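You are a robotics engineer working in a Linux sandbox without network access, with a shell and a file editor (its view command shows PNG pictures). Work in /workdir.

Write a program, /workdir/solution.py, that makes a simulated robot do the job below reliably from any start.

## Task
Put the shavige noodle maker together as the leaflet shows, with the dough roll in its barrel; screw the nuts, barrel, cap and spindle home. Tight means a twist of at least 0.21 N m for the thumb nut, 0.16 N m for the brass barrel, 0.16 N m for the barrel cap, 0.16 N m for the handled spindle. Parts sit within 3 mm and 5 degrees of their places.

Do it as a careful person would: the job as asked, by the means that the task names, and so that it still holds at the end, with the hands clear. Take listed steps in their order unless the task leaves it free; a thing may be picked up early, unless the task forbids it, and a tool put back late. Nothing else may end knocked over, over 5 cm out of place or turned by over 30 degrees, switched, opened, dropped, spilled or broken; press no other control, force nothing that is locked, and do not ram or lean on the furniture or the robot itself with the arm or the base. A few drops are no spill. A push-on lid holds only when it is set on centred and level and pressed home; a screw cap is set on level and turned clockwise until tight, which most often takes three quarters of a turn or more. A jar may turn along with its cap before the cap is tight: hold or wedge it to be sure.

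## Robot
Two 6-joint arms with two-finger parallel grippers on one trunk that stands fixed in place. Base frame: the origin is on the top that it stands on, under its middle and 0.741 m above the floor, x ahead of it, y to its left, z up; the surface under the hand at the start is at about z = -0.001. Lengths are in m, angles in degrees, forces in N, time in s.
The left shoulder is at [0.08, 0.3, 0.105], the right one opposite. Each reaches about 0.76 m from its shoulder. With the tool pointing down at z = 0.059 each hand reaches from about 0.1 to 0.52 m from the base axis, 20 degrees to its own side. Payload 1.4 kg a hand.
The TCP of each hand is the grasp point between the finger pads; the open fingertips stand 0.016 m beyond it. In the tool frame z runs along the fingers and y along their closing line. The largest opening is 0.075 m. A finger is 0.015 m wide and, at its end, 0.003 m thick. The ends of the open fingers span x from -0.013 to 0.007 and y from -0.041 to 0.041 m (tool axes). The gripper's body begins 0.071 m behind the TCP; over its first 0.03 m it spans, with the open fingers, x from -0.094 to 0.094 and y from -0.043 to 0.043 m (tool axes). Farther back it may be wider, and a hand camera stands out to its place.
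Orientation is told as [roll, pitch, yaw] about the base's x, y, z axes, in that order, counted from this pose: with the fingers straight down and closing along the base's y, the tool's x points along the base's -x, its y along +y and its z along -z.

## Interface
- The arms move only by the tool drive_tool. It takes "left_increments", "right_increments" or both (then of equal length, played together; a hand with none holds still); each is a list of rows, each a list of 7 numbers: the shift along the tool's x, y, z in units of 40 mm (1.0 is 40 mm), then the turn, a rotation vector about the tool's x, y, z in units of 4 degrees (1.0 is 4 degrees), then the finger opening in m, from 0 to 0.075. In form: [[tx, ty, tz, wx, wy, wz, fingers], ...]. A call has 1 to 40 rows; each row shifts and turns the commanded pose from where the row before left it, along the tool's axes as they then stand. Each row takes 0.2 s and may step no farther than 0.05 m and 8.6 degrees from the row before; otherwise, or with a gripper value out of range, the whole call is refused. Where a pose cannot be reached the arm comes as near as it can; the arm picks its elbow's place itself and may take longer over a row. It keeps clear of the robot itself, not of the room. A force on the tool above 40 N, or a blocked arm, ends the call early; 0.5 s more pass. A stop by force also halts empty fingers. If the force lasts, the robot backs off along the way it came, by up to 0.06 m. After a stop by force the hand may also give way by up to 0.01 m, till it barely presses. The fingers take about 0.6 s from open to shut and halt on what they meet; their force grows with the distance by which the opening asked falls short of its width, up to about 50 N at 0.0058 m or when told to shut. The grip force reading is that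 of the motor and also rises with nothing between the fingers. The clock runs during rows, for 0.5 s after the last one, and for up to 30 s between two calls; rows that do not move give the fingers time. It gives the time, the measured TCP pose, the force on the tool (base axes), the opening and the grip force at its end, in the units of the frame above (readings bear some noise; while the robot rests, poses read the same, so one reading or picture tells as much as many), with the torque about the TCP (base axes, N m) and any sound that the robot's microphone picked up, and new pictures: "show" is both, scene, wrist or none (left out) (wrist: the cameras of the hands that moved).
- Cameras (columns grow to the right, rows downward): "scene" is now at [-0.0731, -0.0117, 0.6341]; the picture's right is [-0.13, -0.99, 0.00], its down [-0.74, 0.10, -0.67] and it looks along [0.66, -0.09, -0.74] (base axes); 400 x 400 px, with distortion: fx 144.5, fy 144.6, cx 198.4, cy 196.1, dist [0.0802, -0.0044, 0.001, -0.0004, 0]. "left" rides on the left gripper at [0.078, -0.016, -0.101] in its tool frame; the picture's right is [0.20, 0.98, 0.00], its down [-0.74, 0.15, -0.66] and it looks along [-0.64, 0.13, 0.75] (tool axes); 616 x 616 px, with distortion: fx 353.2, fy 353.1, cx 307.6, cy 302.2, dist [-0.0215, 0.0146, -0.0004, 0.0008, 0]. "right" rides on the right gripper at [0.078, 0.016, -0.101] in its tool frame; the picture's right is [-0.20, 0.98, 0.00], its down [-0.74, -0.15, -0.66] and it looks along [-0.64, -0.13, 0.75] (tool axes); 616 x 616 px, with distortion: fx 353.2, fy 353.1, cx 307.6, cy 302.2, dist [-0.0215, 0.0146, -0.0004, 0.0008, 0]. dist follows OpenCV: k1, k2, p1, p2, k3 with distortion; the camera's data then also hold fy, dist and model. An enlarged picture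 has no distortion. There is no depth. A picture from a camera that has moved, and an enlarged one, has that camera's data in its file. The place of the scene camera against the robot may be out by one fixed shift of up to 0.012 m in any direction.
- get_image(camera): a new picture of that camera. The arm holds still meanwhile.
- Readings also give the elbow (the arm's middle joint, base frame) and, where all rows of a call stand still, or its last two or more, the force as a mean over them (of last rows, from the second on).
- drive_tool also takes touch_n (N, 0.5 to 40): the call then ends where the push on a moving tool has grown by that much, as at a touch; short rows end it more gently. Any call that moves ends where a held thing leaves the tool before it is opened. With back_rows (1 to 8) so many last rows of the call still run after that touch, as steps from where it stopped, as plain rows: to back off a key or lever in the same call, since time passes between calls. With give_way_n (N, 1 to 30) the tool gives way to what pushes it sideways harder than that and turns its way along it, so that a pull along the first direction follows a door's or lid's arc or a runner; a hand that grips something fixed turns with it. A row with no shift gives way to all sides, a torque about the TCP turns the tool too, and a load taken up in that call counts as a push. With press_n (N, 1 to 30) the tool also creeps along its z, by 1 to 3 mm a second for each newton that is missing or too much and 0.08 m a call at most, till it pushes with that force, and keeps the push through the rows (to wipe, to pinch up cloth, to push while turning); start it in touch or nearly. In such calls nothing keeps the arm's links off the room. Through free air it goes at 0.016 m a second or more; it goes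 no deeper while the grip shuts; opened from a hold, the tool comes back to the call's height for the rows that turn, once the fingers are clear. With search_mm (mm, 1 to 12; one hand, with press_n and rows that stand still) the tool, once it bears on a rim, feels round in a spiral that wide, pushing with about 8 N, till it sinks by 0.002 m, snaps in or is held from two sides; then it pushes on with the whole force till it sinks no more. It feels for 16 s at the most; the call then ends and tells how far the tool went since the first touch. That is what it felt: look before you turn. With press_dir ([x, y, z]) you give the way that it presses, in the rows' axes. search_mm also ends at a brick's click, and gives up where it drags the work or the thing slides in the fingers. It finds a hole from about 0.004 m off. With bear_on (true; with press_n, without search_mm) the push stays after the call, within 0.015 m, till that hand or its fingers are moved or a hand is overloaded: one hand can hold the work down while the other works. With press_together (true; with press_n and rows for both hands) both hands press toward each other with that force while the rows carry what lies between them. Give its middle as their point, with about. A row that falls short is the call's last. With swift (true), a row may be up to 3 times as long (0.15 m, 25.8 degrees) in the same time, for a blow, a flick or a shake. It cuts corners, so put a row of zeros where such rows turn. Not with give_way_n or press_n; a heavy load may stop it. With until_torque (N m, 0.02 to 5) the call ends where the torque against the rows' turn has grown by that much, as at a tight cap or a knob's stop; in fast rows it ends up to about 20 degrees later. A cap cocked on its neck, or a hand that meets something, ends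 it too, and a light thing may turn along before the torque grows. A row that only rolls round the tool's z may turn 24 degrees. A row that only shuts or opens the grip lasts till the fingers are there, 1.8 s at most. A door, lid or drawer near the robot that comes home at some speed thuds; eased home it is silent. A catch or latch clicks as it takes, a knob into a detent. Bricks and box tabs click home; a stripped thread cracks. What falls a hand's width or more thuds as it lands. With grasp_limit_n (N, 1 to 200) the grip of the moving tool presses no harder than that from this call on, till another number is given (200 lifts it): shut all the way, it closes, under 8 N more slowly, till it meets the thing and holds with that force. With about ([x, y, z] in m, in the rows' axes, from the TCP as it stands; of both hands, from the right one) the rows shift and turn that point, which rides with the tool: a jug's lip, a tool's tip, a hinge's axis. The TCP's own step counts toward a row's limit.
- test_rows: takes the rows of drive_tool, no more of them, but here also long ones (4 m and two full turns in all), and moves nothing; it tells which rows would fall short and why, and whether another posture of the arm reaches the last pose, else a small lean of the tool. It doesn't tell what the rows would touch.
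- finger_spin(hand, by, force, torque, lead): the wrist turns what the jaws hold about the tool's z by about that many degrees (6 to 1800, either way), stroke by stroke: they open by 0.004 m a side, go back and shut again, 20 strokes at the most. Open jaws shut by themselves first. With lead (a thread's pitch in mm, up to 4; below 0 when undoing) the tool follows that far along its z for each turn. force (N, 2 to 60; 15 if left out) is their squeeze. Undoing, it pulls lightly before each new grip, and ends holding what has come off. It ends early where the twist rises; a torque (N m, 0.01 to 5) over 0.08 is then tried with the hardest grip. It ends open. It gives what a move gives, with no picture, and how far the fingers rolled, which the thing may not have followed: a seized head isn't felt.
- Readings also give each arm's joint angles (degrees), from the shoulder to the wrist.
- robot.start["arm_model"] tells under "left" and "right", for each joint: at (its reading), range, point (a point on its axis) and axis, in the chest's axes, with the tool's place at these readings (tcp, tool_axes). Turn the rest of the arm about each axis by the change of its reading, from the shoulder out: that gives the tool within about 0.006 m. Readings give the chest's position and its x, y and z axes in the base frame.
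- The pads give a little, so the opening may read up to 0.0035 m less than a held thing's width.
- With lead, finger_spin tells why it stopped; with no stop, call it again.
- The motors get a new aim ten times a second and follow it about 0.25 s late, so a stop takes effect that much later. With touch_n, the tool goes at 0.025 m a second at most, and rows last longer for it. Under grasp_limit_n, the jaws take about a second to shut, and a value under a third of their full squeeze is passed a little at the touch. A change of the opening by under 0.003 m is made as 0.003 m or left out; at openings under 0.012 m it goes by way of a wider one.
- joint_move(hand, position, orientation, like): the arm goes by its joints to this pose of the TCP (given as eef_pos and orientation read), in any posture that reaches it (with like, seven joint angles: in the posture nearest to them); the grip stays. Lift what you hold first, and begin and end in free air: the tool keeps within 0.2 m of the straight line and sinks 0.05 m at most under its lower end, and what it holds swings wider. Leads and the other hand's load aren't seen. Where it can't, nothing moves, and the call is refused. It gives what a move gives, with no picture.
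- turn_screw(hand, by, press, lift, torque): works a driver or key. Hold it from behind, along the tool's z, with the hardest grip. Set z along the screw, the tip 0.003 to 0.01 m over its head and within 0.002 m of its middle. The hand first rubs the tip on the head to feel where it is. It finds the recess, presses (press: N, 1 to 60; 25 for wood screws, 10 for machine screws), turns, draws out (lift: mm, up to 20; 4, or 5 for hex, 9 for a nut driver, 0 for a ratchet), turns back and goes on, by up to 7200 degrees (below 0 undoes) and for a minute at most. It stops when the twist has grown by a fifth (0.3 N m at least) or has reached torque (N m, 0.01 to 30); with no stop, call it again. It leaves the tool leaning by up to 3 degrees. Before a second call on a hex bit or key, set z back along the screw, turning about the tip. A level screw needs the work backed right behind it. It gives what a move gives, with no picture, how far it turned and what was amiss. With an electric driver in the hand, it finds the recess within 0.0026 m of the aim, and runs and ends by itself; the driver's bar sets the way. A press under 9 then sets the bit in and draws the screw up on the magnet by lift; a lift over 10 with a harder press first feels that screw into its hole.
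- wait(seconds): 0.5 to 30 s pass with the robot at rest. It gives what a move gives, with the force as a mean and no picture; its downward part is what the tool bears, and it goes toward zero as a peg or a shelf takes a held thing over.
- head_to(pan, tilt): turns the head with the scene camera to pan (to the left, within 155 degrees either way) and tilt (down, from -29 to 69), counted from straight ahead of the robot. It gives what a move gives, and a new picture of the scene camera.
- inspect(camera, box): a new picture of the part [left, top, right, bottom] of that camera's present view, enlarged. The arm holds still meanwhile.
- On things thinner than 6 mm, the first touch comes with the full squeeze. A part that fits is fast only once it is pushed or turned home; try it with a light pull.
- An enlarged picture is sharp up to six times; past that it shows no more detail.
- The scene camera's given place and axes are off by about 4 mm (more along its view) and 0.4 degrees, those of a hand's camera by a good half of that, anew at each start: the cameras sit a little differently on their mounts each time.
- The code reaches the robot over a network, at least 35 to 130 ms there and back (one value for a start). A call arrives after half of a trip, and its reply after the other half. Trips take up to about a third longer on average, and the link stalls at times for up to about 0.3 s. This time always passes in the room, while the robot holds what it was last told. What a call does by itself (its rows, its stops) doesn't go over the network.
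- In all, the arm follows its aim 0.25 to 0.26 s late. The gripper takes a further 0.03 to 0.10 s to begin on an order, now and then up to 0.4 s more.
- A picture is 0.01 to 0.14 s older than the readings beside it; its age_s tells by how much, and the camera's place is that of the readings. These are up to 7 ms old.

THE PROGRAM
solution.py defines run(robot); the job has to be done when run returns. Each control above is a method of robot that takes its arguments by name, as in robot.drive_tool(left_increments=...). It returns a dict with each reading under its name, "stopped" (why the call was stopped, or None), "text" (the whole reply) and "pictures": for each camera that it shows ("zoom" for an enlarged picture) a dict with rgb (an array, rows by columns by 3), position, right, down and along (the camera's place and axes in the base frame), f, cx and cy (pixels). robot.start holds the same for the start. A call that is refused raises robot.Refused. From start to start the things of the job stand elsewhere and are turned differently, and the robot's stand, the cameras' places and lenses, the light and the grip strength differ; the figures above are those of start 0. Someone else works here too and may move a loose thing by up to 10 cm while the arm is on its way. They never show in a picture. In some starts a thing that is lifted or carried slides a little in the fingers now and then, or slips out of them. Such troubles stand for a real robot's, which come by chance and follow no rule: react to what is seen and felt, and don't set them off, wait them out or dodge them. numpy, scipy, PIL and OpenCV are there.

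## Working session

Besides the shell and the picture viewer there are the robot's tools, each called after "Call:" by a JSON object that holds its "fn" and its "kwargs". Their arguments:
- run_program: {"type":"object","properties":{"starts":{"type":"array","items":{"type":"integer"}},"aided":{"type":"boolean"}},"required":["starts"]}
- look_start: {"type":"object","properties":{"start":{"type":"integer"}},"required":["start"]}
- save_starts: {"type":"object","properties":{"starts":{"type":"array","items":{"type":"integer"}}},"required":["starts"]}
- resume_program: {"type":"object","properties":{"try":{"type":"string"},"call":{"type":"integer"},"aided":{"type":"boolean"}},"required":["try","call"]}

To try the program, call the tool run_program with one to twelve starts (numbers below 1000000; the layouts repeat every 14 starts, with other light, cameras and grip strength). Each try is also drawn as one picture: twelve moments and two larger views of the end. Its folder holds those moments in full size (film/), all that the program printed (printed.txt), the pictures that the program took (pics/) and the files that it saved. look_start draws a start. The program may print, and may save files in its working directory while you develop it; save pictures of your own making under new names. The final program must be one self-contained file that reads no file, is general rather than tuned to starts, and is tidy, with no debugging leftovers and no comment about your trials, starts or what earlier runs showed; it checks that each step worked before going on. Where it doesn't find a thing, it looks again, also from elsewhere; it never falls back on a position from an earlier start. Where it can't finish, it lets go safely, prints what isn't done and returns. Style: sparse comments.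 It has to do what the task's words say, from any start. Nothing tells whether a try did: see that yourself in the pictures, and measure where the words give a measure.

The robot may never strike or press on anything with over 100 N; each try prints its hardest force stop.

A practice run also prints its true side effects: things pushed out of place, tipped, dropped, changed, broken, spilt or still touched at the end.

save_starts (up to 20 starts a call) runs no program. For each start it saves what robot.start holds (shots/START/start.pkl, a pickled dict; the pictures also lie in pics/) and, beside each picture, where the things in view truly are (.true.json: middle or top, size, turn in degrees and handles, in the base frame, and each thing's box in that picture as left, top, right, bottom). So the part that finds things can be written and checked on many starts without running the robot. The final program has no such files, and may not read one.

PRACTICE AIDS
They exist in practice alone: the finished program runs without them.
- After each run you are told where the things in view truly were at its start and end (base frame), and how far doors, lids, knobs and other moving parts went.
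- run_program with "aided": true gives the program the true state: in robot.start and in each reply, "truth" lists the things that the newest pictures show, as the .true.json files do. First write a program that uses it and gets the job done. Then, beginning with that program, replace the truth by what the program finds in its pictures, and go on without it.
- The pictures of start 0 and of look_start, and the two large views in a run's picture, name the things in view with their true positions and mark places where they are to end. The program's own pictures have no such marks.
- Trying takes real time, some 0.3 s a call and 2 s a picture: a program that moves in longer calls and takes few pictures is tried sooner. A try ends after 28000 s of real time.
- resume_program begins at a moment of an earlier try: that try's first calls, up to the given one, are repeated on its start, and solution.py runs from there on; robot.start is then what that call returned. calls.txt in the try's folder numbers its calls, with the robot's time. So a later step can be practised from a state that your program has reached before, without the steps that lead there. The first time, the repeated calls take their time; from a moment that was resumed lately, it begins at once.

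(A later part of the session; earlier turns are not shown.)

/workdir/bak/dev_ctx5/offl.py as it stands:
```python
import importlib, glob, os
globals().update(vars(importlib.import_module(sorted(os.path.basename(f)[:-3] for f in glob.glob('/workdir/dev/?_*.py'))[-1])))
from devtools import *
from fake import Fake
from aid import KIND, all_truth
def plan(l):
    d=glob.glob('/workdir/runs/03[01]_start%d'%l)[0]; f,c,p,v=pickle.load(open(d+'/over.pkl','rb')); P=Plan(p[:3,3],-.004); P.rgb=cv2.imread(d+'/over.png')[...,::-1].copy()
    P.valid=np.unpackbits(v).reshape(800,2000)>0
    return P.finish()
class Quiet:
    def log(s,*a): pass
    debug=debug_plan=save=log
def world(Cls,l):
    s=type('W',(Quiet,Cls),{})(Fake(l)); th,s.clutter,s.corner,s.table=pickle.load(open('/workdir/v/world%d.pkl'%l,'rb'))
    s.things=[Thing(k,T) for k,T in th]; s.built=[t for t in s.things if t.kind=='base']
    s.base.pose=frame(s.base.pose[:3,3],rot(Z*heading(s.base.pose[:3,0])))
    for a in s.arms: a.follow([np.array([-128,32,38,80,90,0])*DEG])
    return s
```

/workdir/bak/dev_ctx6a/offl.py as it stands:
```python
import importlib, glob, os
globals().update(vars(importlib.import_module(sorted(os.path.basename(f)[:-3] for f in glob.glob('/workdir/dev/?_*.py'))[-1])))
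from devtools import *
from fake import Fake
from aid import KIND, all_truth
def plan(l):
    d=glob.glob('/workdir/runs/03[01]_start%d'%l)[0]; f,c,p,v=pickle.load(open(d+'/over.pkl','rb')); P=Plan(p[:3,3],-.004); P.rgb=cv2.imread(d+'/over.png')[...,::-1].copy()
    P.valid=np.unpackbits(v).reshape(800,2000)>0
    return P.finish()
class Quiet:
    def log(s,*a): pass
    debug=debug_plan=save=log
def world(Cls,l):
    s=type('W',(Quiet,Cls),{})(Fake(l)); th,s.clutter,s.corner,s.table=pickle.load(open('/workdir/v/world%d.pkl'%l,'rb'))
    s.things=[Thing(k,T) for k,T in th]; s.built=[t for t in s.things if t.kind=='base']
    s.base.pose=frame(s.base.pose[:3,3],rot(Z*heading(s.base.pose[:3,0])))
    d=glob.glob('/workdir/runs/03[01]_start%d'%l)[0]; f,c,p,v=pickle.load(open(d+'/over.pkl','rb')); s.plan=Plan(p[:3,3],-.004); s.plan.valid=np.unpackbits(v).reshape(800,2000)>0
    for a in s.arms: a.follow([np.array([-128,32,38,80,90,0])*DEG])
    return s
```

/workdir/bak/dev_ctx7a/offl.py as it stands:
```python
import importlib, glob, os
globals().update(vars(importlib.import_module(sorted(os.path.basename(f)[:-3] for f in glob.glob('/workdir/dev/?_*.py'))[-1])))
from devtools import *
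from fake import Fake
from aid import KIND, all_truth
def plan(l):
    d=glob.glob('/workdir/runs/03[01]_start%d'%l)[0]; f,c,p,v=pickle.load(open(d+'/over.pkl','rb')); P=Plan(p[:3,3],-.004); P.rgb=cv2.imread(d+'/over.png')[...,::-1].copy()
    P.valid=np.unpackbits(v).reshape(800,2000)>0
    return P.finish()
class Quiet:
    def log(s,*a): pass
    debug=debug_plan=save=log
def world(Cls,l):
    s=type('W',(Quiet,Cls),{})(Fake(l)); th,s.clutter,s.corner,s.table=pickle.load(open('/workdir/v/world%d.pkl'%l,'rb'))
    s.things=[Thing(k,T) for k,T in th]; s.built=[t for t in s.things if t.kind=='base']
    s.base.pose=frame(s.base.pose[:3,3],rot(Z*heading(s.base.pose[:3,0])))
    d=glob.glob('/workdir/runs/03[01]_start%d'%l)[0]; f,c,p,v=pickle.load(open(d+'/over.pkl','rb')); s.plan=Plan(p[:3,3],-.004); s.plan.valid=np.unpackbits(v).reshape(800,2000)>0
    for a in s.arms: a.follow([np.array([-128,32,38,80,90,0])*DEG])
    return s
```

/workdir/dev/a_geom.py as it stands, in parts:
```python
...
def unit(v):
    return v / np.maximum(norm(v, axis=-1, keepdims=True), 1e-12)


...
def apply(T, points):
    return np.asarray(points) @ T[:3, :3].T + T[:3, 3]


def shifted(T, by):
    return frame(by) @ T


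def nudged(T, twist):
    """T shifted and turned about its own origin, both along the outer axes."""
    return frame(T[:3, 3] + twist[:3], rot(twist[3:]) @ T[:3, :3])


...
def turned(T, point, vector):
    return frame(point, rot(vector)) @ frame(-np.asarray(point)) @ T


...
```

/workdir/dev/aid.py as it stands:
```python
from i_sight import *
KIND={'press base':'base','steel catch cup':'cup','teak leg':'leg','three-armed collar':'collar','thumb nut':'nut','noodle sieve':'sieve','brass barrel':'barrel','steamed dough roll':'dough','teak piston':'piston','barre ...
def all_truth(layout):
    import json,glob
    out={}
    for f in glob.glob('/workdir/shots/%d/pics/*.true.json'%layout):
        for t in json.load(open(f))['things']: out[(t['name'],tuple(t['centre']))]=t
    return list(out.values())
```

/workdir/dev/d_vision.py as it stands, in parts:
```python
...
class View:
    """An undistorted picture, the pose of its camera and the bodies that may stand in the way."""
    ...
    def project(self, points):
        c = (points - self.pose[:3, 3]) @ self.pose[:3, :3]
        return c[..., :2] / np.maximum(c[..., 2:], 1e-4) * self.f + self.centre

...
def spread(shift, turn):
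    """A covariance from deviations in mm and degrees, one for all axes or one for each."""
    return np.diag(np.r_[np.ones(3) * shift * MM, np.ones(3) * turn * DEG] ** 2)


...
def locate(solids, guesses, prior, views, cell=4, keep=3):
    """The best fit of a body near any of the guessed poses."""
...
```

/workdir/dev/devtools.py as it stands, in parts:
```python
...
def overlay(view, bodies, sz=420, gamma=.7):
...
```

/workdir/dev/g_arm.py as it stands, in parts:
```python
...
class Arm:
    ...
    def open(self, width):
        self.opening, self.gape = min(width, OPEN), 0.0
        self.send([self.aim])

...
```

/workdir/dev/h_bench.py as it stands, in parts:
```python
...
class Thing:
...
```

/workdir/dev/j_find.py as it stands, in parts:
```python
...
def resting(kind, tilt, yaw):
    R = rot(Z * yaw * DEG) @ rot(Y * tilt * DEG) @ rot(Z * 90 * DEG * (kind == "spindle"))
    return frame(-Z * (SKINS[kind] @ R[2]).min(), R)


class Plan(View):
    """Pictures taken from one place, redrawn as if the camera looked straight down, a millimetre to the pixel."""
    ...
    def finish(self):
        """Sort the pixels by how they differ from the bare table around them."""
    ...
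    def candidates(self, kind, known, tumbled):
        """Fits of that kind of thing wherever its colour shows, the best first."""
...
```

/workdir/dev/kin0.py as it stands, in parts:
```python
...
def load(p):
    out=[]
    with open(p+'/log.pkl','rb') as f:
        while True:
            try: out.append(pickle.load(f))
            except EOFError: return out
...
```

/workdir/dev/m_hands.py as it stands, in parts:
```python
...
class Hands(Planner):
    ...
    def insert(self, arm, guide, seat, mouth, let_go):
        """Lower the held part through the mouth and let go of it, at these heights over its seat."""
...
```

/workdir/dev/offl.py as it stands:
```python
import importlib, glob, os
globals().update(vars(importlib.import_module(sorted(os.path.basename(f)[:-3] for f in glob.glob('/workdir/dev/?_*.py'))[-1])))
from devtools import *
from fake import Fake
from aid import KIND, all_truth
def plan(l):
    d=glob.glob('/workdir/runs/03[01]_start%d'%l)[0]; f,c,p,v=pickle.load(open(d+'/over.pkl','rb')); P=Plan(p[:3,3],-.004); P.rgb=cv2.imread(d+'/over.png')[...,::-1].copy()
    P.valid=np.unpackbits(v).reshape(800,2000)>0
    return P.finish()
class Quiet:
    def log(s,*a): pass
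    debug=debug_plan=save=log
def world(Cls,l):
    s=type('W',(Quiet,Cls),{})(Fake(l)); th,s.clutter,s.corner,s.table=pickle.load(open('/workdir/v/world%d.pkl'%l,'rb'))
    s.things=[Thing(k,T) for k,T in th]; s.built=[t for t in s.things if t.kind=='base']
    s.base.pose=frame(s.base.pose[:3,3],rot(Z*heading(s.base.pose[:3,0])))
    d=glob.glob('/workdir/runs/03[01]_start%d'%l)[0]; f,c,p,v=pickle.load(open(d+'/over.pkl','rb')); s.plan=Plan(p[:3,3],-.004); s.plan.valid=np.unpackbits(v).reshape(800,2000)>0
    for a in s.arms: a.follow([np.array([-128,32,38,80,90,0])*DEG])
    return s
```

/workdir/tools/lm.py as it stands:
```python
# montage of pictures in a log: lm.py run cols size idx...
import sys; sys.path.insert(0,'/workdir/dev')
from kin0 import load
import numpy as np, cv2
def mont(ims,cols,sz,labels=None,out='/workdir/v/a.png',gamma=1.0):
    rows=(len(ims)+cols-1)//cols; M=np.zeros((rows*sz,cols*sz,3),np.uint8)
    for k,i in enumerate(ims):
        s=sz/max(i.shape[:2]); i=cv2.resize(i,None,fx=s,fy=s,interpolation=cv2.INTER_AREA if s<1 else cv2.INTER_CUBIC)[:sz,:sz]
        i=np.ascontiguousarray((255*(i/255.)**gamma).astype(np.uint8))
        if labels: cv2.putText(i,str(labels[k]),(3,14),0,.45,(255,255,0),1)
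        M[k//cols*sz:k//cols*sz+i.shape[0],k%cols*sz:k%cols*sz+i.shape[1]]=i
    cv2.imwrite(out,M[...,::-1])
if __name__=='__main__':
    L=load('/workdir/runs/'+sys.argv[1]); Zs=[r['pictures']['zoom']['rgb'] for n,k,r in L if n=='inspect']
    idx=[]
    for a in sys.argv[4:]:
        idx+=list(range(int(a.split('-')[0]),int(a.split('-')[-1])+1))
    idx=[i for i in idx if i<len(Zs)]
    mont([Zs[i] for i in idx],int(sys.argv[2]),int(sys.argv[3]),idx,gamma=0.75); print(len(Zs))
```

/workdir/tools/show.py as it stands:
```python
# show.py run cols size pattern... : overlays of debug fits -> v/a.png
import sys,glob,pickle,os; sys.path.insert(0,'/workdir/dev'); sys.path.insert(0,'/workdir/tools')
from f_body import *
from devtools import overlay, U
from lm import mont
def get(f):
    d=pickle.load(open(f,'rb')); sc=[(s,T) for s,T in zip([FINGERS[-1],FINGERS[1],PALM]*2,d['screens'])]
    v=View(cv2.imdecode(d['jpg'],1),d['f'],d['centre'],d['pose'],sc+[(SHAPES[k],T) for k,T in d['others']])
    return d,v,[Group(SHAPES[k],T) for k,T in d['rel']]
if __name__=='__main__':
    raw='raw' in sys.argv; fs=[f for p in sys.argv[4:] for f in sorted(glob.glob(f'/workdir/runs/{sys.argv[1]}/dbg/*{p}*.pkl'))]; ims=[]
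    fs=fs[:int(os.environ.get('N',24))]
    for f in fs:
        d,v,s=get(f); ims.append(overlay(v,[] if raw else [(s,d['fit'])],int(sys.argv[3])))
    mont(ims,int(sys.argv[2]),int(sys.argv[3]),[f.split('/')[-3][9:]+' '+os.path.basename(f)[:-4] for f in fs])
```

View /workdir/v/a.png

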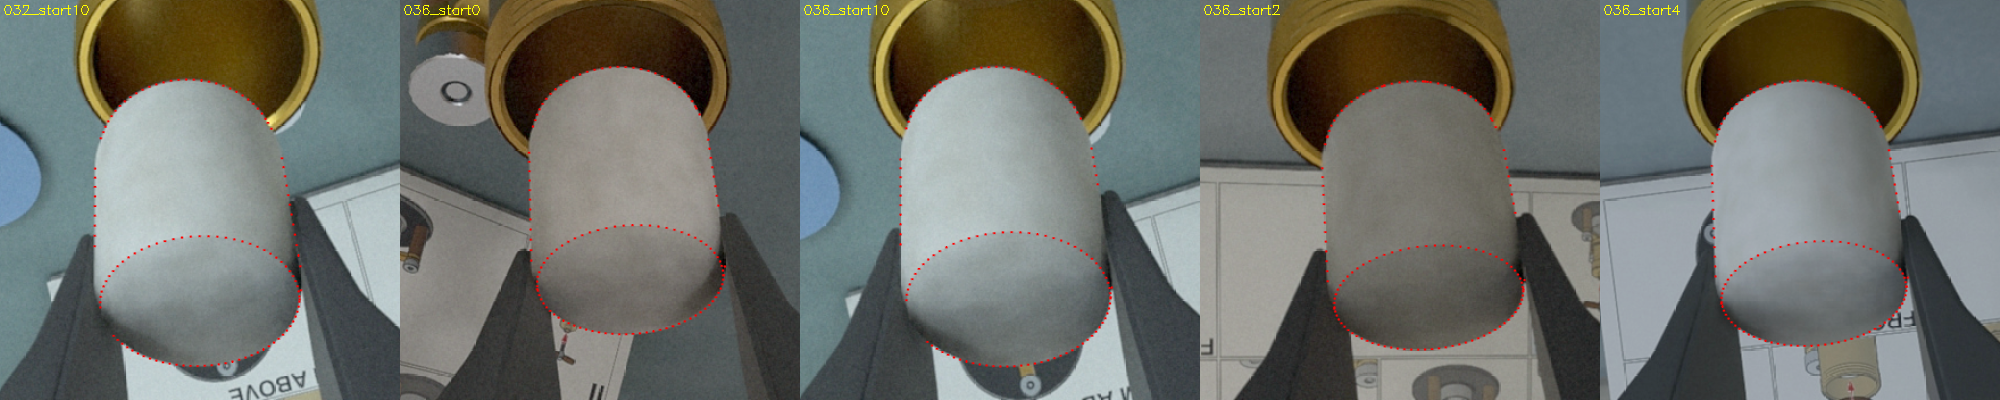

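```bash
cd /workdir && grep -h "off seat" runs/036_start4/log.txt runs/036_start10/log.txt | cut -c1-80 | paste - - ; sed -n '/^319 /,$p' runs/036_start7/log.txt | cut -c1-150; cat runs/036_start5/log.txt | cut -c1-150 | tail -42
```

```text
105 182s off seat cup [0.83 0.09 0.16] 0.49	124 206s off seat leg [ 0.79  0.16 -0.22] 0.01
144 230s off seat leg [ 0.41 -0.49 -0.84] 0.35	168 256s off seat leg [ 1.81 -0.03 -1.47] 0.49
190 277s off seat collar [ 0.08 -0.28 -0.41] 0.37	211 300s off seat nut [-0.25  0.03  7.88] 0.25
277 438s off seat nut [-0.2   0.06  7.86] 0.28	353 581s off seat nut [-0.24  0.39  7.67] 0.8
420 726s off seat sieve [-0.31  0.03  1.73] 0.26	454 763s off seat barrel [0.17 0.22 6.19] 0.27
502 842s off seat dough [-3.46  0.24 -1.17] 9.61	538 874s off seat piston [-1.54 -0.07  0.91] 0.07
567 900s off seat cap [-0.54 -0.    9.79] 0.22	636 1016s off seat spindle [-1.04  1.19 14.7 ] 0.38
99 184s off seat cup [-0.19 -0.27  0.04] 0.71	116 206s off seat leg [ 1.79 -0.89 -1.39] 0.6
142 234s off seat leg [ 0.27 -0.15  0.13] 0.1	168 260s off seat leg [ 1.53 -0.41 -1.95] 0.46
190 283s off seat collar [0.46 0.04 0.31] 0.36	219 312s off seat nut [-0.22  0.12  7.95] 0.12
287 463s off seat nut [0.03 0.14 7.96] 1.03	357 606s off seat nut [-0.6   0.07  8.21] 0.39
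437 759s off seat sieve [-0.29 -0.21  1.59] 0.33	462 783s off seat barrel [0.15 0.12 6.54] 0.14
512 863s off seat dough [-3.38  0.73 -1.15] 10.05	534 887s off seat piston [-1.23  0.04  1.19] 0.97
554 908s off seat cap [-0.71  0.23  9.86] 0.48	612 1018s off seat spindle [-0.94  1.07 14.53] 0.48
319 540s TROUBLE the right arm did not get where it was sent
355 594s found nut 0.85 [ 305.71 -106.34    7.41] [-0.26 -0.97 -0.02]
355 594s move nut goal 0 lean -22.5 27.0 cost 0.8 0.23 2.79 0.0
358 625s    check nut score 0.79 seen 1.00 [-1.6   0.52  1.65 -0.03 -0.01  0.  ]
360 627s    check nut score 0.85 seen 1.00 [ 0.31  0.06 -0.3   0.25  0.5  -0.  ]
360 627s miss [ 3.31 -0.64  0.74  0.   -0.15 -0.  ]
361 628s miss [ 0.64 -0.6   0.19  0.26  0.24  0.11]
362 629s shut 26.6
365 635s    held nut score 0.81 seen 0.92 [-0.28 -0.54  0.29  1.23 -0.54 -0.01]
365 635s    target base score 0.87 seen 0.44 [-0.02  0.33 -0.72  0.2  -0.02  0.07]
367 636s    held nut score 0.80 seen 0.94 [ 0.12 -0.01  0.32  0.17 -0.23 -0.  ]
367 636s    target base score 0.83 seen 0.44 [ 0.61  0.2   0.23 -0.09 -0.1   0.2 ]
367 636s align [ 2.38 -1.08  2.26 -0.79 -0.46 -0.  ]
369 637s    held nut score 0.85 seen 0.94 [ 0.01  0.05 -0.09  0.12 -0.14  0.  ]
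369 637s    target base score 0.80 seen 0.47 [ 0.14  0.01  0.9   0.04 -0.01 -0.12]
369 637s align [-1.26  0.74  2.49 -0.45  0.26 -0.  ]
371 638s    held nut score 0.81 seen 0.92 [-0.07 -0.02 -0.08 -0.08  0.22  0.  ]
371 638s    target base score 0.87 seen 0.44 [-0.58  0.12 -0.7  -0.04  0.07  0.01]
371 638s align [ 0.9  -0.95  1.55 -0.8  -0.34 -0.  ]
373 639s    held nut score 0.81 seen 0.92 [ 0.01  0.    0.04 -0.    0.01 -0.  ]
373 639s    target base score 0.87 seen 0.44 [ 0.29  0.04  0.    0.01 -0.04  0.07]
373 639s align [ 1.19 -0.95  1.54 -0.76 -0.17 -0.  ]
375 640s    held nut score 0.80 seen 0.92 [-0.01 -0.01  0.01 -0.01 -0.06  0.  ]
375 640s    target base score 0.85 seen 0.44 [ 0.12 -0.11 -0.28  0.   -0.02  0.03]
375 640s align [-0.25 -0.11 -0.54 -0.53  0.26 -0.  ]
377 641s    held nut score 0.81 seen 0.92 [ 0.01 -0.03  0.09 -0.03  0.05 -0.  ]
377 641s    target base score 0.86 seen 0.43 [-0.   -0.23  0.13 -0.03  0.03 -0.02]
377 641s enter [-0.   -0.26  1.51 -0.82 -0.36 -0.  ] [ 2.7 -1.9  2. ]
379 642s    held nut score 0.79 seen 0.92 [ 0.04 -0.18 -0.11 -0.08 -0.68 -0.01]
379 642s    target base score 0.87 seen 0.42 [-0.11  0.24 -0.31  0.02  0.06 -0.01]
379 642s enter [-0.06 -0.06  6.86 -1.13 -0.33 -0.  ] [ 2.8 -0.6  1.4]
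380 643s lowered [ 0.03  0.2  -0.9   0.18  0.33  0.  ] [-0.1 -1.   0.4]
383 645s    target base score 0.88 seen 0.53 [-0.76 -0.24 -0.38  0.02  0.02 -0.06]
383 645s    gauge nut score 0.74 seen 1.00 [ 0.29 -0.87  3.03 -0.99  0.33 -0.01]
383 645s off seat nut [-0.72 -0.56 10.53] 1.04
386 662s    target base score 0.85 seen 0.43 [ 1.57 -0.13  0.14  0.07 -0.01  0.02]
386 662s    gauge nut score 0.88 seen 1.00 [ 0.1   0.12  0.72 -0.45 -1.07  0.  ]
386 662s off seat nut [ 0.15 -0.05  8.22] 1.16
386 662s height 7.5
386 662s wind nut right 25.0 -37.0 113.0
388 667s    target base score 0.88 seen 0.06 [-0.94  0.34  0.47 -0.21 -0.03 -0.06]
392 676s stroke 2010.42 26.9 [ 1.24 -1.51 15.36] [-6.7 -7.9 -0.5] [ 0.03 -0.01  0.08]
396 684s stroke 1860.43 27.2 [ 1.93 -1.43 15.9 ] [2.7 0.  0.4] [0.03 0.06 0.12]
400 694s stroke 1710.53 27.2 [ 1.53 -1.53 15.69] [-4.2 -6.  -0.9] [-0.05  0.02  0.12]
404 702s stroke 1560.55 26.9 [ 1.82 -1.46 15.48] [-5.7 -8.9  0. ] [ 0.18 -0.08  0.08]
408 710s stroke 1410.56 26.0 [ 1.31 -1.35 15.66] [-0.6 -2.1  0.5] [-0.02  0.13  0.1 ]
412 719s stroke 1260.64 26.0 [ 1.39 -1.17 14.79] [-7.4 -8.6  0.6] [ 0.29 -0.14  0.07]
416 728s stroke 1110.8 26.0 [ 2.33 -1.72 14.7 ] [-4.6 -6.8 -0.3] [0.02 0.11 0.1 ]
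420 737s stroke 960.92 26.3 [ 1.92 -1.2  14.8 ] [ 0.1 -2.4  0.8] [0.16 0.01 0.11]
424 746s stroke 810.92 26.3 [ 2.32 -1.95 14.27] [-4.4 -5.9  0.6] [-0.02  0.11  0.12]
428 756s stroke 660.89 26.6 [ 2.21 -1.45 14.32] [ 2.  -1.8  0.2] [0.12 0.01 0.14]
432 764s stroke 510.97 26.9 [ 1.4  -1.03 14.42] [-6.1 -8.9 -0.1] [ 0.19 -0.03  0.12]
436 774s stroke 361.01 26.9 [ 1.7  -1.38 13.41] [-4.3 -6.1  0.1] [ 0.23 -0.07  0.07]
440 783s stroke 211.23 27.2 [ 1.61 -1.38 13.52] [-3.4 -5.8  0.1] [0.01 0.14 0.09]
444 792s stroke 61.43 26.9 [ 1.28 -1.19 13.14] [ -7.  -10.4  -0.3] [ 0.22 -0.11  0.14]
451 806s strain nut 0.47 8.32
451 806s stroke -43.25 26.0 [ 1.81 -0.5  13.54] [-2.1 -4.2  0.4] [-0.07  0.15  0.46]
454 809s    target base score 0.91 seen 0.17 [ 1.5  -0.19 -1.08  0.04  0.09 -0.07]
454 809s    gauge nut score 0.82 seen 1.00 [-0.1  -0.08  0.3   0.28 -2.05 -0.  ]
454 809s height 0.18
454 809s SAVE 7
454 809s STEP 7 nut
454 809s TROUBLE no hand can bring the nut to its place
454 809s TROUBLE no hand can bring the nut to its place
454 809s TROUBLE no hand can bring the nut to its place
454 809s TROUBLE no hand can bring the nut to its place
454 809s TROUBLE no hand can bring the nut to its place
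454 809s TROUBLE no hand can bring the nut to its place
454 809s TROUBLE no hand can bring the nut to its place
103 158s    base base score 0.82 seen 1.00 [-0.24  0.19  0.33  0.01  0.01  0.  ]
103 158s reconcile [0. 0. 0. 0. 0. 0.] [ 295.2  -338.64    4.28]
106 180s    base base score 0.71 seen 1.00 [  7.04 -17.7    2.71  -1.78  -1.41   0.2 ]
106 180s reconcile [0.04 0.06 0.09 0.03 0.   0.11] [ 293.49 -340.18   -2.49]
108 182s    base base score 0.75 seen 1.00 [-0.19  0.35  1.38  0.09  0.26  0.04]
108 182s reconcile [0.07 0.26 0.15 0.16 0.3  0.15] [ 293.19 -340.74   -1.99]
110 185s    base base score 0.71 seen 1.00 [ 1.15  0.12  1.8  -0.09 -0.06  0.16]
110 185s reconcile [0.51 0.64 0.62 0.23 0.15 0.17] [ 293.01 -340.85   -3.05]
112 188s    base base score 0.73 seen 1.00 [ 0.95  0.87 -0.43  0.09 -0.03  0.11]
112 188s reconcile [0.85 0.69 0.73 0.12 0.27 0.26] [ 292.96 -340.96   -2.36]
114 192s    base base score 0.77 seen 1.00 [ 0.38  0.56 -1.39  0.12  0.08  0.05]
114 192s reconcile [0.91 0.77 0.97 0.3  0.29 0.24] [ 292.99 -340.54   -2.11]
116 195s    base base score 0.70 seen 1.00 [ 0.3  -0.17  0.29 -0.04 -0.15  0.  ]
116 195s reconcile [0.86 0.76 0.9  0.28 0.28 0.23] [ 293.01 -340.5    -2.39]
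118 198s    base base score 0.72 seen 1.00 [-1.05  0.09 -1.22  0.09  0.08 -0.04]
118 198s reconcile [1.03 0.62 1.22 0.3  0.52 0.23] [ 292.98 -340.49   -1.72]
120 200s    base base score 0.78 seen 1.00 [ 0.23 -0.02  0.28 -0.05  0.03  0.02]
120 200s reconcile [1.01 0.58 1.15 0.29 0.49 0.22] [ 292.98 -340.47   -1.6 ]
120 200s left offsets [ 0.   -0.38  0.3   2.54 -0.27  0.28] mount [ 2.19 -1.11 -1.63]
124 215s fingers 0.87 [-0.07  0.05 -0.08]
125 215s    base base score 0.52 seen 0.89 [-2.88 19.4  -9.25  3.05  1.67  0.2 ]
125 215s reconcile [0.95 0.56 1.11 0.28 0.46 0.21] [ 293.82 -339.96   -4.44]
127 221s    base base score 0.47 seen 0.89 [ -3.98 -25.34 -11.81   1.62   0.29   0.93]
129 226s    base base score 0.36 seen 0.99 [ -6.24 -20.86  -0.16   0.18  -0.06   0.84]
131 230s    base base score 0.51 seen 1.00 [-3.82 -2.5  -6.09  1.35  0.32 -0.21]
131 230s reconcile [1.12 0.71 1.12 1.24 0.48 0.45] [ 296.44 -342.97   -8.17]
133 235s    base base score 0.44 seen 1.00 [-7.52  0.32 -3.34  0.85  1.74 -1.14]
135 238s    base base score 0.60 seen 0.93 [  5.07 -12.26   7.31  -0.79  -0.22  -1.31]
135 238s reconcile [1.57 0.79 1.78 1.47 0.65 1.48] [ 297.9  -343.54  -10.54]
137 241s    base base score 0.49 seen 1.00 [-4.14  0.08 -1.95 -0.34  1.33 -1.29]
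139 244s    base base score 0.48 seen 0.95 [-3.07  1.4   0.21 -0.03 -0.26 -0.09]
141 246s    base base score 0.48 seen 1.00 [-3.49 -0.29 -0.7   1.29  0.64  0.4 ]
143 251s    base base score 0.42 seen 0.98 [-6.76 -1.53 -2.89 -0.61  1.22 -0.97]
145 253s    base base score 0.55 seen 0.92 [-6.2  -5.95 -1.89 -0.01  2.85  2.08]
145 253s reconcile [1.77 2.06 1.27 2.04 2.09 2.95] [ 299.77 -344.27  -13.15]
147 258s    base base score 0.46 seen 1.00 [ 0.11 -1.69 -1.1  -0.51 -0.33  0.07]
147 258s TROUBLE a pose is out of reach
147 258s TROUBLE a pose is out of reach
147 258s TROUBLE a pose is out of reach
147 258s TROUBLE a pose is out of reach
147 258s TROUBLE a pose is out of reach
147 258s TROUBLE a pose is out of reach
```

```bash
cd /workdir && ls runs/036_start7/dbg/*.jpg && python - <<'EOF'
import cv2,numpy as np,glob
fs=sorted(glob.glob('runs/036_start7/dbg/*.jpg'))[2:]
ims=[cv2.imread(f) for f in fs]; print([i.shape for i in ims])
cv2.imwrite('v/a.png',np.hstack([cv2.resize(i,None,fx=600/i.shape[0],fy=600/i.shape[0]) for i in ims[:1]]+[ims[-1][0:600,600:1400]]))
EOF
```

```text
runs/036_start7/dbg/0037_plan.jpg
runs/036_start7/dbg/0087_plan.jpg
runs/036_start7/dbg/0290_plan.jpg
runs/036_start7/dbg/0323_plan.jpg
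runs/036_start7/dbg/0355_plan.jpg
[(752, 712, 3), (736, 728, 3), (784, 1768, 3)]
```

View /workdir/v/a.png

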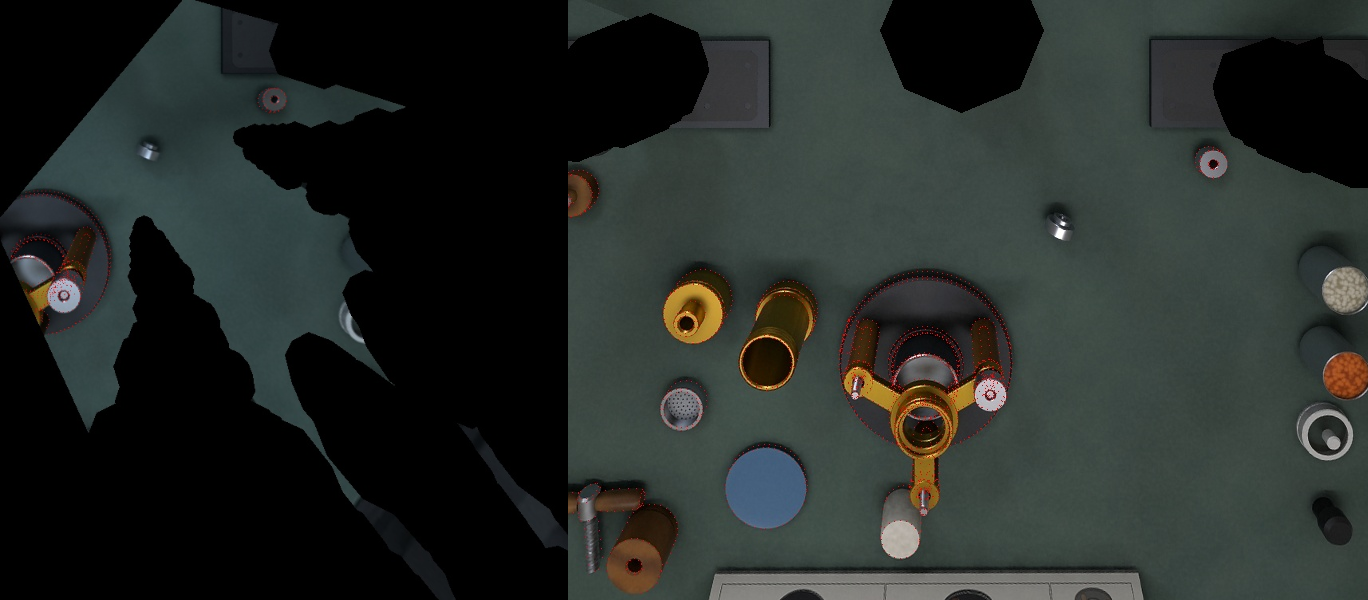

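```bash
cd /workdir && cat > tools/plans.py <<'EOF'
import sys,glob; sys.path.insert(0,'/workdir/dev'); sys.path.insert(0,'/workdir/tools')
from offl import *
def load_plan(f):
    j,ff,tb,pose,valid,th=pickle.load(open(f,'rb')); P=Plan(pose[:3,3],tb); P.f=ff; P.pose=pose
    P.rgb=cv2.imdecode(j,1); P.valid=np.unpackbits(valid).reshape(800,2000)>0
    return P.finish(),[Thing(k,T) for k,T in th]
EOF
cat > /tmp/n.py <<'EOF'
import sys; sys.path.insert(0,'/workdir/tools')
from plans import *
from lm import mont
ims=[]
for n in ('0290','0355'):
    P,th=load_plan('runs/036_start7/dbg/%s.plan'%n); t=time.time()
    fs=P.candidates('nut',th,True); print(time.time()-t)
    for f in fs[:10]: print(n,'%.2f %.2f'%(f.score,f.seen),Thing('nut',f.pose).centre/MM,f.pose[:3,2])
    best=[]
    for tl in (47,60,75,90,100):
      gs=[]
      for yaw in range(0,360,10):
        r=resting('nut',tl,yaw); gs.append(shifted(r,np.r_[.195,.098,P.table]-apply(r,Z*.008)*(1,1,0)))
      f=locate(SHAPES['nut'],gs,spread((6,6,1),(2,2,5)),[P],2,8); print(tl,f.score,Thing('nut',f.pose).centre/MM,f.pose[:3,2]); best.append(f)
    f=max(best,key=lambda f:f.score); c=P.project(Thing('nut',f.pose).centre).astype(int)
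    for im in (P.rgb,np.repeat(P.covered[...,None],3,2).astype(np.uint8)*200):
        v=View(im[c[1]-30:c[1]+30,c[0]-30:c[0]+30].copy(),P.f,P.centre-(c-30),P.pose); ims.append(overlay(v,[(SHAPES['nut'],f.pose)],400))
mont(ims,4,400,['']*4)
EOF
python /tmp/n.py
```

```text
2.7331223487854004
0290 0.60 0.97 [320.59  44.67   8.15] [-0.06  1.   -0.03]
0290 0.58 1.00 [ 96.54 200.61   7.23] [ 1.   -0.05 -0.03]
0290 0.52 1.00 [ 97.63 225.09   7.03] [1.   0.05 0.01]
0290 0.50 0.97 [309.26  41.22   7.89] [-0.4   0.91 -0.02]
0290 0.49 1.00 [326.53  60.42   7.55] [-0.04 -1.    0.  ]
0290 0.49 0.97 [314.01  42.64   9.26] [-0.18  0.98  0.02]
0290 0.38 1.00 [305.66  56.02   7.58] [ 0.19 -0.98 -0.  ]
0290 0.36 1.00 [295.3   55.01   8.23] [ 0.04 -1.   -0.  ]
0290 0.10 0.34 [225.24 -26.67   7.53] [-0.72 -0.7  -0.  ]
0290 0.09 0.80 [87.96 96.35  7.54] [-0.63 -0.78  0.  ]
47 0.5000338015959878 [203.55 101.59   3.92] [-0.38 -0.64  0.67]
60 0.45006926276294185 [193.19  98.8    5.94] [-0.79  0.32  0.52]
75 0.5734171654933493 [196.48  94.6    6.63] [ 0.9  -0.4   0.19]
90 0.669493546803838 [194.24  94.51   7.68] [ 0.9  -0.44  0.01]
100 0.6187400455570243 [200.83  92.95   8.65] [-0.91  0.38 -0.15]
11.063414335250854
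0355 0.79 1.00 [ 389.42 -847.55    3.5 ] [0.77 0.   0.64]
0355 0.78 1.00 [ 388.65 -784.03    3.8 ] [0.77 0.01 0.64]
0355 0.78 1.00 [ 389.05 -873.57    4.27] [0.77 0.   0.64]
0355 0.77 1.00 [ 388.43 -769.67    3.85] [0.77 0.01 0.64]
0355 0.74 1.00 [536.9  125.93   3.7 ] [0.72 0.   0.69]
0355 0.73 1.00 [ 397.74 -797.69    5.13] [0.73 0.04 0.69]
0355 0.73 1.00 [392.83 633.47   4.78] [-0.15  0.72  0.68]
0355 0.70 1.00 [ 537.34 -213.53    3.96] [ 0.72 -0.02  0.69]
0355 0.70 1.00 [ 537.32 -198.1     3.91] [ 0.72 -0.01  0.69]
0355 0.64 1.00 [509.76 519.1    3.52] [0.72 0.03 0.69]
47 0.48572160053477187 [186.99 101.37   3.94] [ 0.57 -0.47  0.67]
60 0.47594802538050046 [190.14  98.98   5.22] [ 0.82 -0.35  0.45]
75 0.5977149142460563 [187.25  96.63   7.04] [ 0.85 -0.45  0.26]
90 0.6032064153287118 [199.12  94.83   8.22] [-0.93  0.36  0.07]
100 0.5606373040721686 [194.57 100.07   8.54] [ 0.97 -0.17 -0.16]
```

View /workdir/v/a.png

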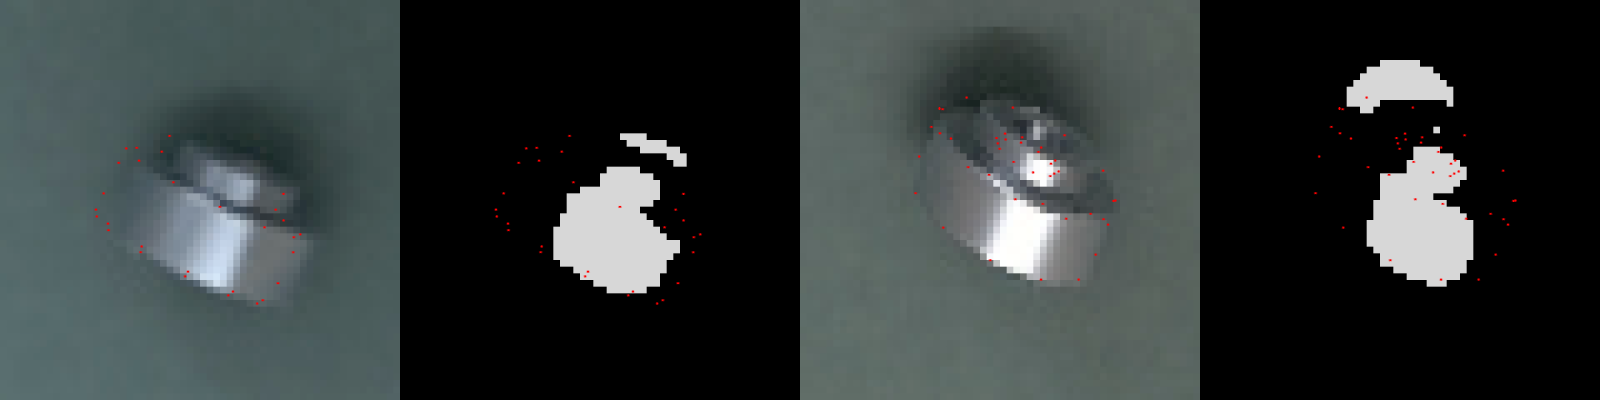

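```bash
cd /workdir && grep -h "base base score" runs/03[2-6]_start*/log.txt | awk '{print $6}' | sort -n | uniq -c | tr '\n' ';'; cat > /tmp/c.py <<'EOF'
import sys,glob,time; sys.path.insert(0,'/workdir/dev'); sys.path.insert(0,'/workdir/tools')
from show import *
for f in sorted(glob.glob('runs/036_start5/dbg/*base_base.pkl'))[9:]:
    d,v,s=get(f); T=d['guess']; t=time.time(); ray=unit(T[:3,3]-v.pose[:3,3])
    gs=[turned(T,T[:3,3]+.03*Z,ray*a*DEG) for a in range(-9,10,3)]
    sc=v.f/norm(T[:3,3]-v.pose[:3,3])*.013
    fit=locate(s,gs,spread(13,4),[v],int(np.clip(sc/7,2,8)))
    print(f[-18:],'%.2f -> %.2f'%(d['score'],fit.score),gap(T,fit.pose)/U,'%.1fs'%(time.time()-t))
EOF
python /tmp/c.py
```

```text
      1 0.32;      1 0.36;      1 0.38;      1 0.41;      3 0.42;      4 0.44;      2 0.45;      3 0.46;      2 0.47;      3 0.48;      2 0.49;      1 0.50;      2 0.51;      3 0.52;      1 0.53;      1 0.54;      1 0.55;      1 0.56;      1 0.57;      2 0.58;      1 0.59;      1 0.60;      1 0.61;      2 0.62;      2 0.63;      1 0.64;      4 0.65;      2 0.66;      1 0.67;      4 0.68;      1 0.69;      1 0.70;      7 0.71;     10 0.72;      9 0.73;      5 0.74;      9 0.75;     11 0.76;      7 0.77;     10 0.78;     11 0.79;     10 0.80;      8 0.81;     13 0.82;      4 0.83;      2 0.84;      2 0.85;      5 0.86;      6 0.87;      4 0.88;      1 0.89;      2 0.90;      2 0.91;      2 0.92;      1 0.94;0063_base_base.pkl 0.51 -> 0.47 [ -1.67  17.41 -11.     2.5    0.53   0.76] 0.3s
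0066_base_base.pkl 0.54 -> 0.87 [ -7.1  -26.15  -5.44  -0.55   2.24  -6.22] 0.2s
0069_base_base.pkl 0.41 -> 0.47 [-8.88 -0.18  2.35 -0.04  1.87 -1.14] 0.3s
0072_base_base.pkl 0.42 -> 0.85 [-1.2   3.94  1.5   2.83  1.85 -4.39] 0.3s
0103_base_base.pkl 0.82 -> 0.82 [-0.26  0.2   0.35  0.01  0.01 -0.01] 0.2s
0106_base_base.pkl 0.71 -> 0.70 [  7.05 -17.7    2.71  -1.78  -1.41   0.2 ] 0.3s
0108_base_base.pkl 0.75 -> 0.74 [-0.19  0.34  1.36  0.09  0.27  0.04] 0.2s
0110_base_base.pkl 0.71 -> 0.70 [ 1.16  0.11  1.8  -0.09 -0.06  0.16] 0.3s
0112_base_base.pkl 0.73 -> 0.72 [ 0.95  0.87 -0.43  0.09 -0.04  0.11] 0.3s
0114_base_base.pkl 0.77 -> 0.76 [ 0.38  0.56 -1.39  0.13  0.08  0.05] 0.3s
0116_base_base.pkl 0.70 -> 0.69 [ 0.3  -0.17  0.29 -0.04 -0.15 -0.  ] 0.2s
0118_base_base.pkl 0.72 -> 0.70 [-1.04  0.08 -1.22  0.09  0.08 -0.04] 0.3s
0120_base_base.pkl 0.78 -> 0.77 [ 0.23 -0.01  0.29 -0.05  0.03  0.02] 0.2s
0125_base_base.pkl 0.52 -> 0.45 [ -2.55  19.04 -10.18   1.4    0.88  -2.79] 0.3s
0127_base_base.pkl 0.47 -> 0.69 [ -6.35 -25.42  -6.57  -0.55   2.02  -5.65] 0.2s
0129_base_base.pkl 0.36 -> 0.45 [ -3.03 -21.36  -3.28  -1.27  -0.84   1.26] 0.3s
0131_base_base.pkl 0.51 -> 0.85 [-1.73 -4.78 -7.87  2.87  2.64 -5.77] 0.2s
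0133_base_base.pkl 0.44 -> 0.54 [-6.69  0.21 -4.55  2.39  1.19 -5.72] 0.3s
0135_base_base.pkl 0.60 -> 0.87 [  4.96 -12.2    7.48  -0.94  -0.08  -5.37] 0.3s
0137_base_base.pkl 0.49 -> 0.86 [-2.85 -0.54 -1.36  0.69  2.72 -5.32] 0.3s
0139_base_base.pkl 0.48 -> 0.52 [-1.01  0.63 -1.76  1.86 -0.12 -4.6 ] 0.3s
0141_base_base.pkl 0.48 -> 0.47 [-2.02 -1.4  -1.99  1.53  0.63  0.42] 0.2s
0143_base_base.pkl 0.42 -> 0.85 [-5.95 -1.73 -3.29  0.86  3.49 -5.16] 0.3s
0145_base_base.pkl 0.55 -> 0.87 [-6.31 -6.08 -1.51 -0.13  3.09 -5.59] 0.3s
0147_base_base.pkl 0.46 -> 0.48 [-0.91 -2.07  2.31  1.37  1.21 -3.3 ] 0.3s
```

```bash
cd /workdir && cat > /tmp/c.py <<'EOF'
import sys,glob,time; sys.path.insert(0,'/workdir/dev'); sys.path.insert(0,'/workdir/tools')
from show import *
ims=[];ns=[]
for f in sorted(glob.glob('runs/03[2-6]_start*/dbg/*base_base.pkl')):
    if pickle.load(open(f,'rb'))['score']>.66: continue
    d,v,s=get(f); T=d['guess']; t=time.time(); ray=unit(T[:3,3]-v.pose[:3,3])
    rng=np.random.default_rng(0)
    gs=[nudged(T,tw) for tw in rng.normal(0,(5,5,5,2,2,4),(60,6))*U]
    sc=v.f/norm(T[:3,3]-v.pose[:3,3])*.013
    fit=locate(s,gs,spread(13,4),[v],int(np.clip(sc/7,2,8)),6)
    print(f[5:17],f[-18:],'%.2f -> %.2f'%(d['score'],fit.score),gap(T,fit.pose)/U,'%.1fs'%(time.time()-t))
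    if fit.score<.66 and len(ims)<8: ims.append(overlay(v,[(s,fit.pose)],480)); ns.append(f[5:17]+f[-18:])
if ims: mont(ims,4,480,ns)
EOF
python /tmp/c.py
```

```text
032_start0/d 0041_base_base.pkl 0.45 -> 0.51 [-6.47  0.3  -6.85  1.57  2.17  1.54] 1.5s
032_start0/d 0044_base_base.pkl 0.52 -> 0.72 [  1.95  -1.58 -10.58  -0.6    1.63   1.83] 1.3s
032_start0/d 0071_base_base.pkl 0.65 -> 0.65 [ 0.61  0.9   0.3   0.06 -0.12  0.01] 1.5s
032_start0/d 0077_base_base.pkl 0.62 -> 0.61 [-0.69 -0.5  -1.53 -0.27  0.21 -0.08] 1.2s
032_start0/d 0079_base_base.pkl 0.61 -> 0.61 [-0.08  0.24  0.14  0.05  0.03  0.08] 1.4s
032_start10/ 0031_base_base.pkl 0.32 -> 0.32 [-5.79  4.93  8.19 -0.19 -0.15 -0.15] 0.9s
032_start10/ 0038_base_base.pkl 0.49 -> 0.77 [ 4.8   4.99 -8.06  2.12  0.72 -0.  ] 1.2s
032_start10/ 0041_base_base.pkl 0.50 -> 0.69 [ 0.99  1.85 -7.45  1.54 -0.17  0.09] 1.2s
032_start10/ 0074_base_base.pkl 0.65 -> 0.65 [ 0.23 -0.49  0.3  -0.17  0.07  0.05] 1.5s
032_start2/d 0031_base_base.pkl 0.44 -> 0.44 [ 1.48 -0.55 -2.54  0.15 -0.08 -0.25] 0.8s
032_start2/d 0049_base_base.pkl 0.57 -> 0.57 [ 0.83  0.81  0.78  0.02 -0.06  0.14] 1.1s
032_start2/d 0053_base_base.pkl 0.58 -> 0.58 [-0.14  0.3  -0.5   0.06 -0.07 -0.01] 1.1s
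032_start7/d 0062_base_base.pkl 0.45 -> 0.49 [-20.12  -8.95 -13.93   2.1    4.26  -2.03] 1.3s
032_start7/d 0065_base_base.pkl 0.48 -> 0.50 [ -5.81 -28.66 -13.28  -1.63   3.41  -1.39] 1.3s
032_start7/d 0068_base_base.pkl 0.42 -> 0.80 [-14.88 -25.14 -13.31  -2.09   5.62  -2.2 ] 1.2s
032_start7/d 0074_base_base.pkl 0.64 -> 0.63 [ 2.42  3.37 -0.74  0.68  0.78  0.01] 1.3s
036_start0/d 0042_base_base.pkl 0.46 -> 0.51 [-6.23  0.29 -7.91  1.52  2.11  1.5 ] 1.5s
036_start0/d 0045_base_base.pkl 0.52 -> 0.73 [  1.13  -2.16 -11.42  -0.62   1.64   1.67] 1.2s
036_start0/d 0072_base_base.pkl 0.65 -> 0.65 [ 0.43  0.58  0.33  0.03 -0.16 -0.03] 1.3s
036_start0/d 0078_base_base.pkl 0.63 -> 0.62 [-1.32  0.12 -0.88 -0.08  0.23  0.03] 1.2s
036_start0/d 0080_base_base.pkl 0.62 -> 0.61 [ 0.14 -0.72  0.05 -0.01  0.04 -0.09] 1.3s
036_start10/ 0036_base_base.pkl 0.44 -> 0.76 [-20.81  11.4  -20.68   1.81   2.43  -1.77] 1.2s
036_start10/ 0039_base_base.pkl 0.46 -> 0.53 [ -2.81  16.19 -25.14   3.87   0.14  -1.76] 1.2s
036_start10/ 0042_base_base.pkl 0.66 -> 0.71 [ -8.39  17.24 -36.56   3.93   1.    -1.67] 1.1s
036_start10/ 0054_base_base.pkl 0.65 -> 0.65 [-0.28 -0.11  0.35 -0.09  0.09  0.04] 1.2s
036_start2/d 0050_base_base.pkl 0.58 -> 0.58 [ 1.47  0.45  1.42 -0.08 -0.09  0.15] 1.2s
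036_start2/d 0054_base_base.pkl 0.59 -> 0.60 [-0.25  0.86 -0.61  0.13 -0.17 -0.1 ] 1.2s
036_start4/d 0040_base_base.pkl 0.53 -> 0.80 [ -2.82  -1.48 -10.59   1.17  -0.86  -0.47] 1.2s
036_start5/d 0063_base_base.pkl 0.51 -> 0.52 [-4.37 18.92 -8.41  3.48  2.82 -0.01] 1.3s
036_start5/d 0066_base_base.pkl 0.54 -> 0.88 [ -7.1  -26.14  -5.45  -0.55   2.23  -6.22] 1.2s
036_start5/d 0069_base_base.pkl 0.41 -> 0.80 [-8.69 -0.19  2.28 -0.46  2.11 -5.13] 1.3s
036_start5/d 0072_base_base.pkl 0.42 -> 0.85 [-1.2   3.93  1.5   2.82  1.85 -4.39] 1.4s
036_start5/d 0125_base_base.pkl 0.52 -> 0.49 [-4.82 20.5  -8.42  3.47  2.9  -0.21] 1.3s
036_start5/d 0127_base_base.pkl 0.47 -> 0.87 [ -6.43 -25.44  -6.43  -0.65   2.07  -5.75] 1.2s
036_start5/d 0129_base_base.pkl 0.36 -> 0.51 [  0.54 -23.15  -5.47  -0.76  -1.31  -5.41] 1.3s
036_start5/d 0131_base_base.pkl 0.51 -> 0.85 [-1.74 -4.78 -7.82  2.84  2.63 -5.77] 1.2s
036_start5/d 0133_base_base.pkl 0.44 -> 0.84 [-6.51  0.12 -3.81  2.33  4.09 -5.26] 1.3s
036_start5/d 0135_base_base.pkl 0.60 -> 0.87 [  4.96 -12.21   7.48  -0.94  -0.08  -5.37] 1.3s
036_start5/d 0137_base_base.pkl 0.49 -> 0.86 [-2.85 -0.54 -1.36  0.69  2.72 -5.33] 1.2s
036_start5/d 0139_base_base.pkl 0.48 -> 0.49 [-3.45  2.2  -0.3   1.85  1.85 -1.8 ] 1.3s
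036_start5/d 0141_base_base.pkl 0.48 -> 0.83 [-0.76 -2.22 -1.22  2.11  2.42 -4.92] 1.2s
036_start5/d 0143_base_base.pkl 0.42 -> 0.85 [-5.95 -1.73 -3.29  0.86  3.5  -5.16] 1.3s
036_start5/d 0145_base_base.pkl 0.55 -> 0.56 [-6.23 -6.01 -1.76  0.22  3.02  2.44] 1.4s
036_start5/d 0147_base_base.pkl 0.46 -> 0.86 [ 1.33 -2.55  0.02  0.1   1.95 -6.  ] 1.2s
036_start7/d 0063_base_base.pkl 0.38 -> 0.49 [-19.74  -9.14 -13.3    2.02   4.35  -1.96] 1.3s
036_start7/d 0066_base_base.pkl 0.47 -> 0.50 [ -3.74 -29.3  -18.1   -3.5    2.72  -3.61] 1.3s
036_start7/d 0069_base_base.pkl 0.44 -> 0.86 [-14.61 -25.2  -13.98  -2.07   5.63  -2.23] 1.2s
036_start7/d 0075_base_base.pkl 0.63 -> 0.62 [ 1.09  4.82 -1.93  0.74  1.06  0.19] 1.3s
036_start7/d 0077_base_base.pkl 0.56 -> 0.88 [ 2.99  0.94 -3.08  0.37  0.9  -0.04] 1.3s
```

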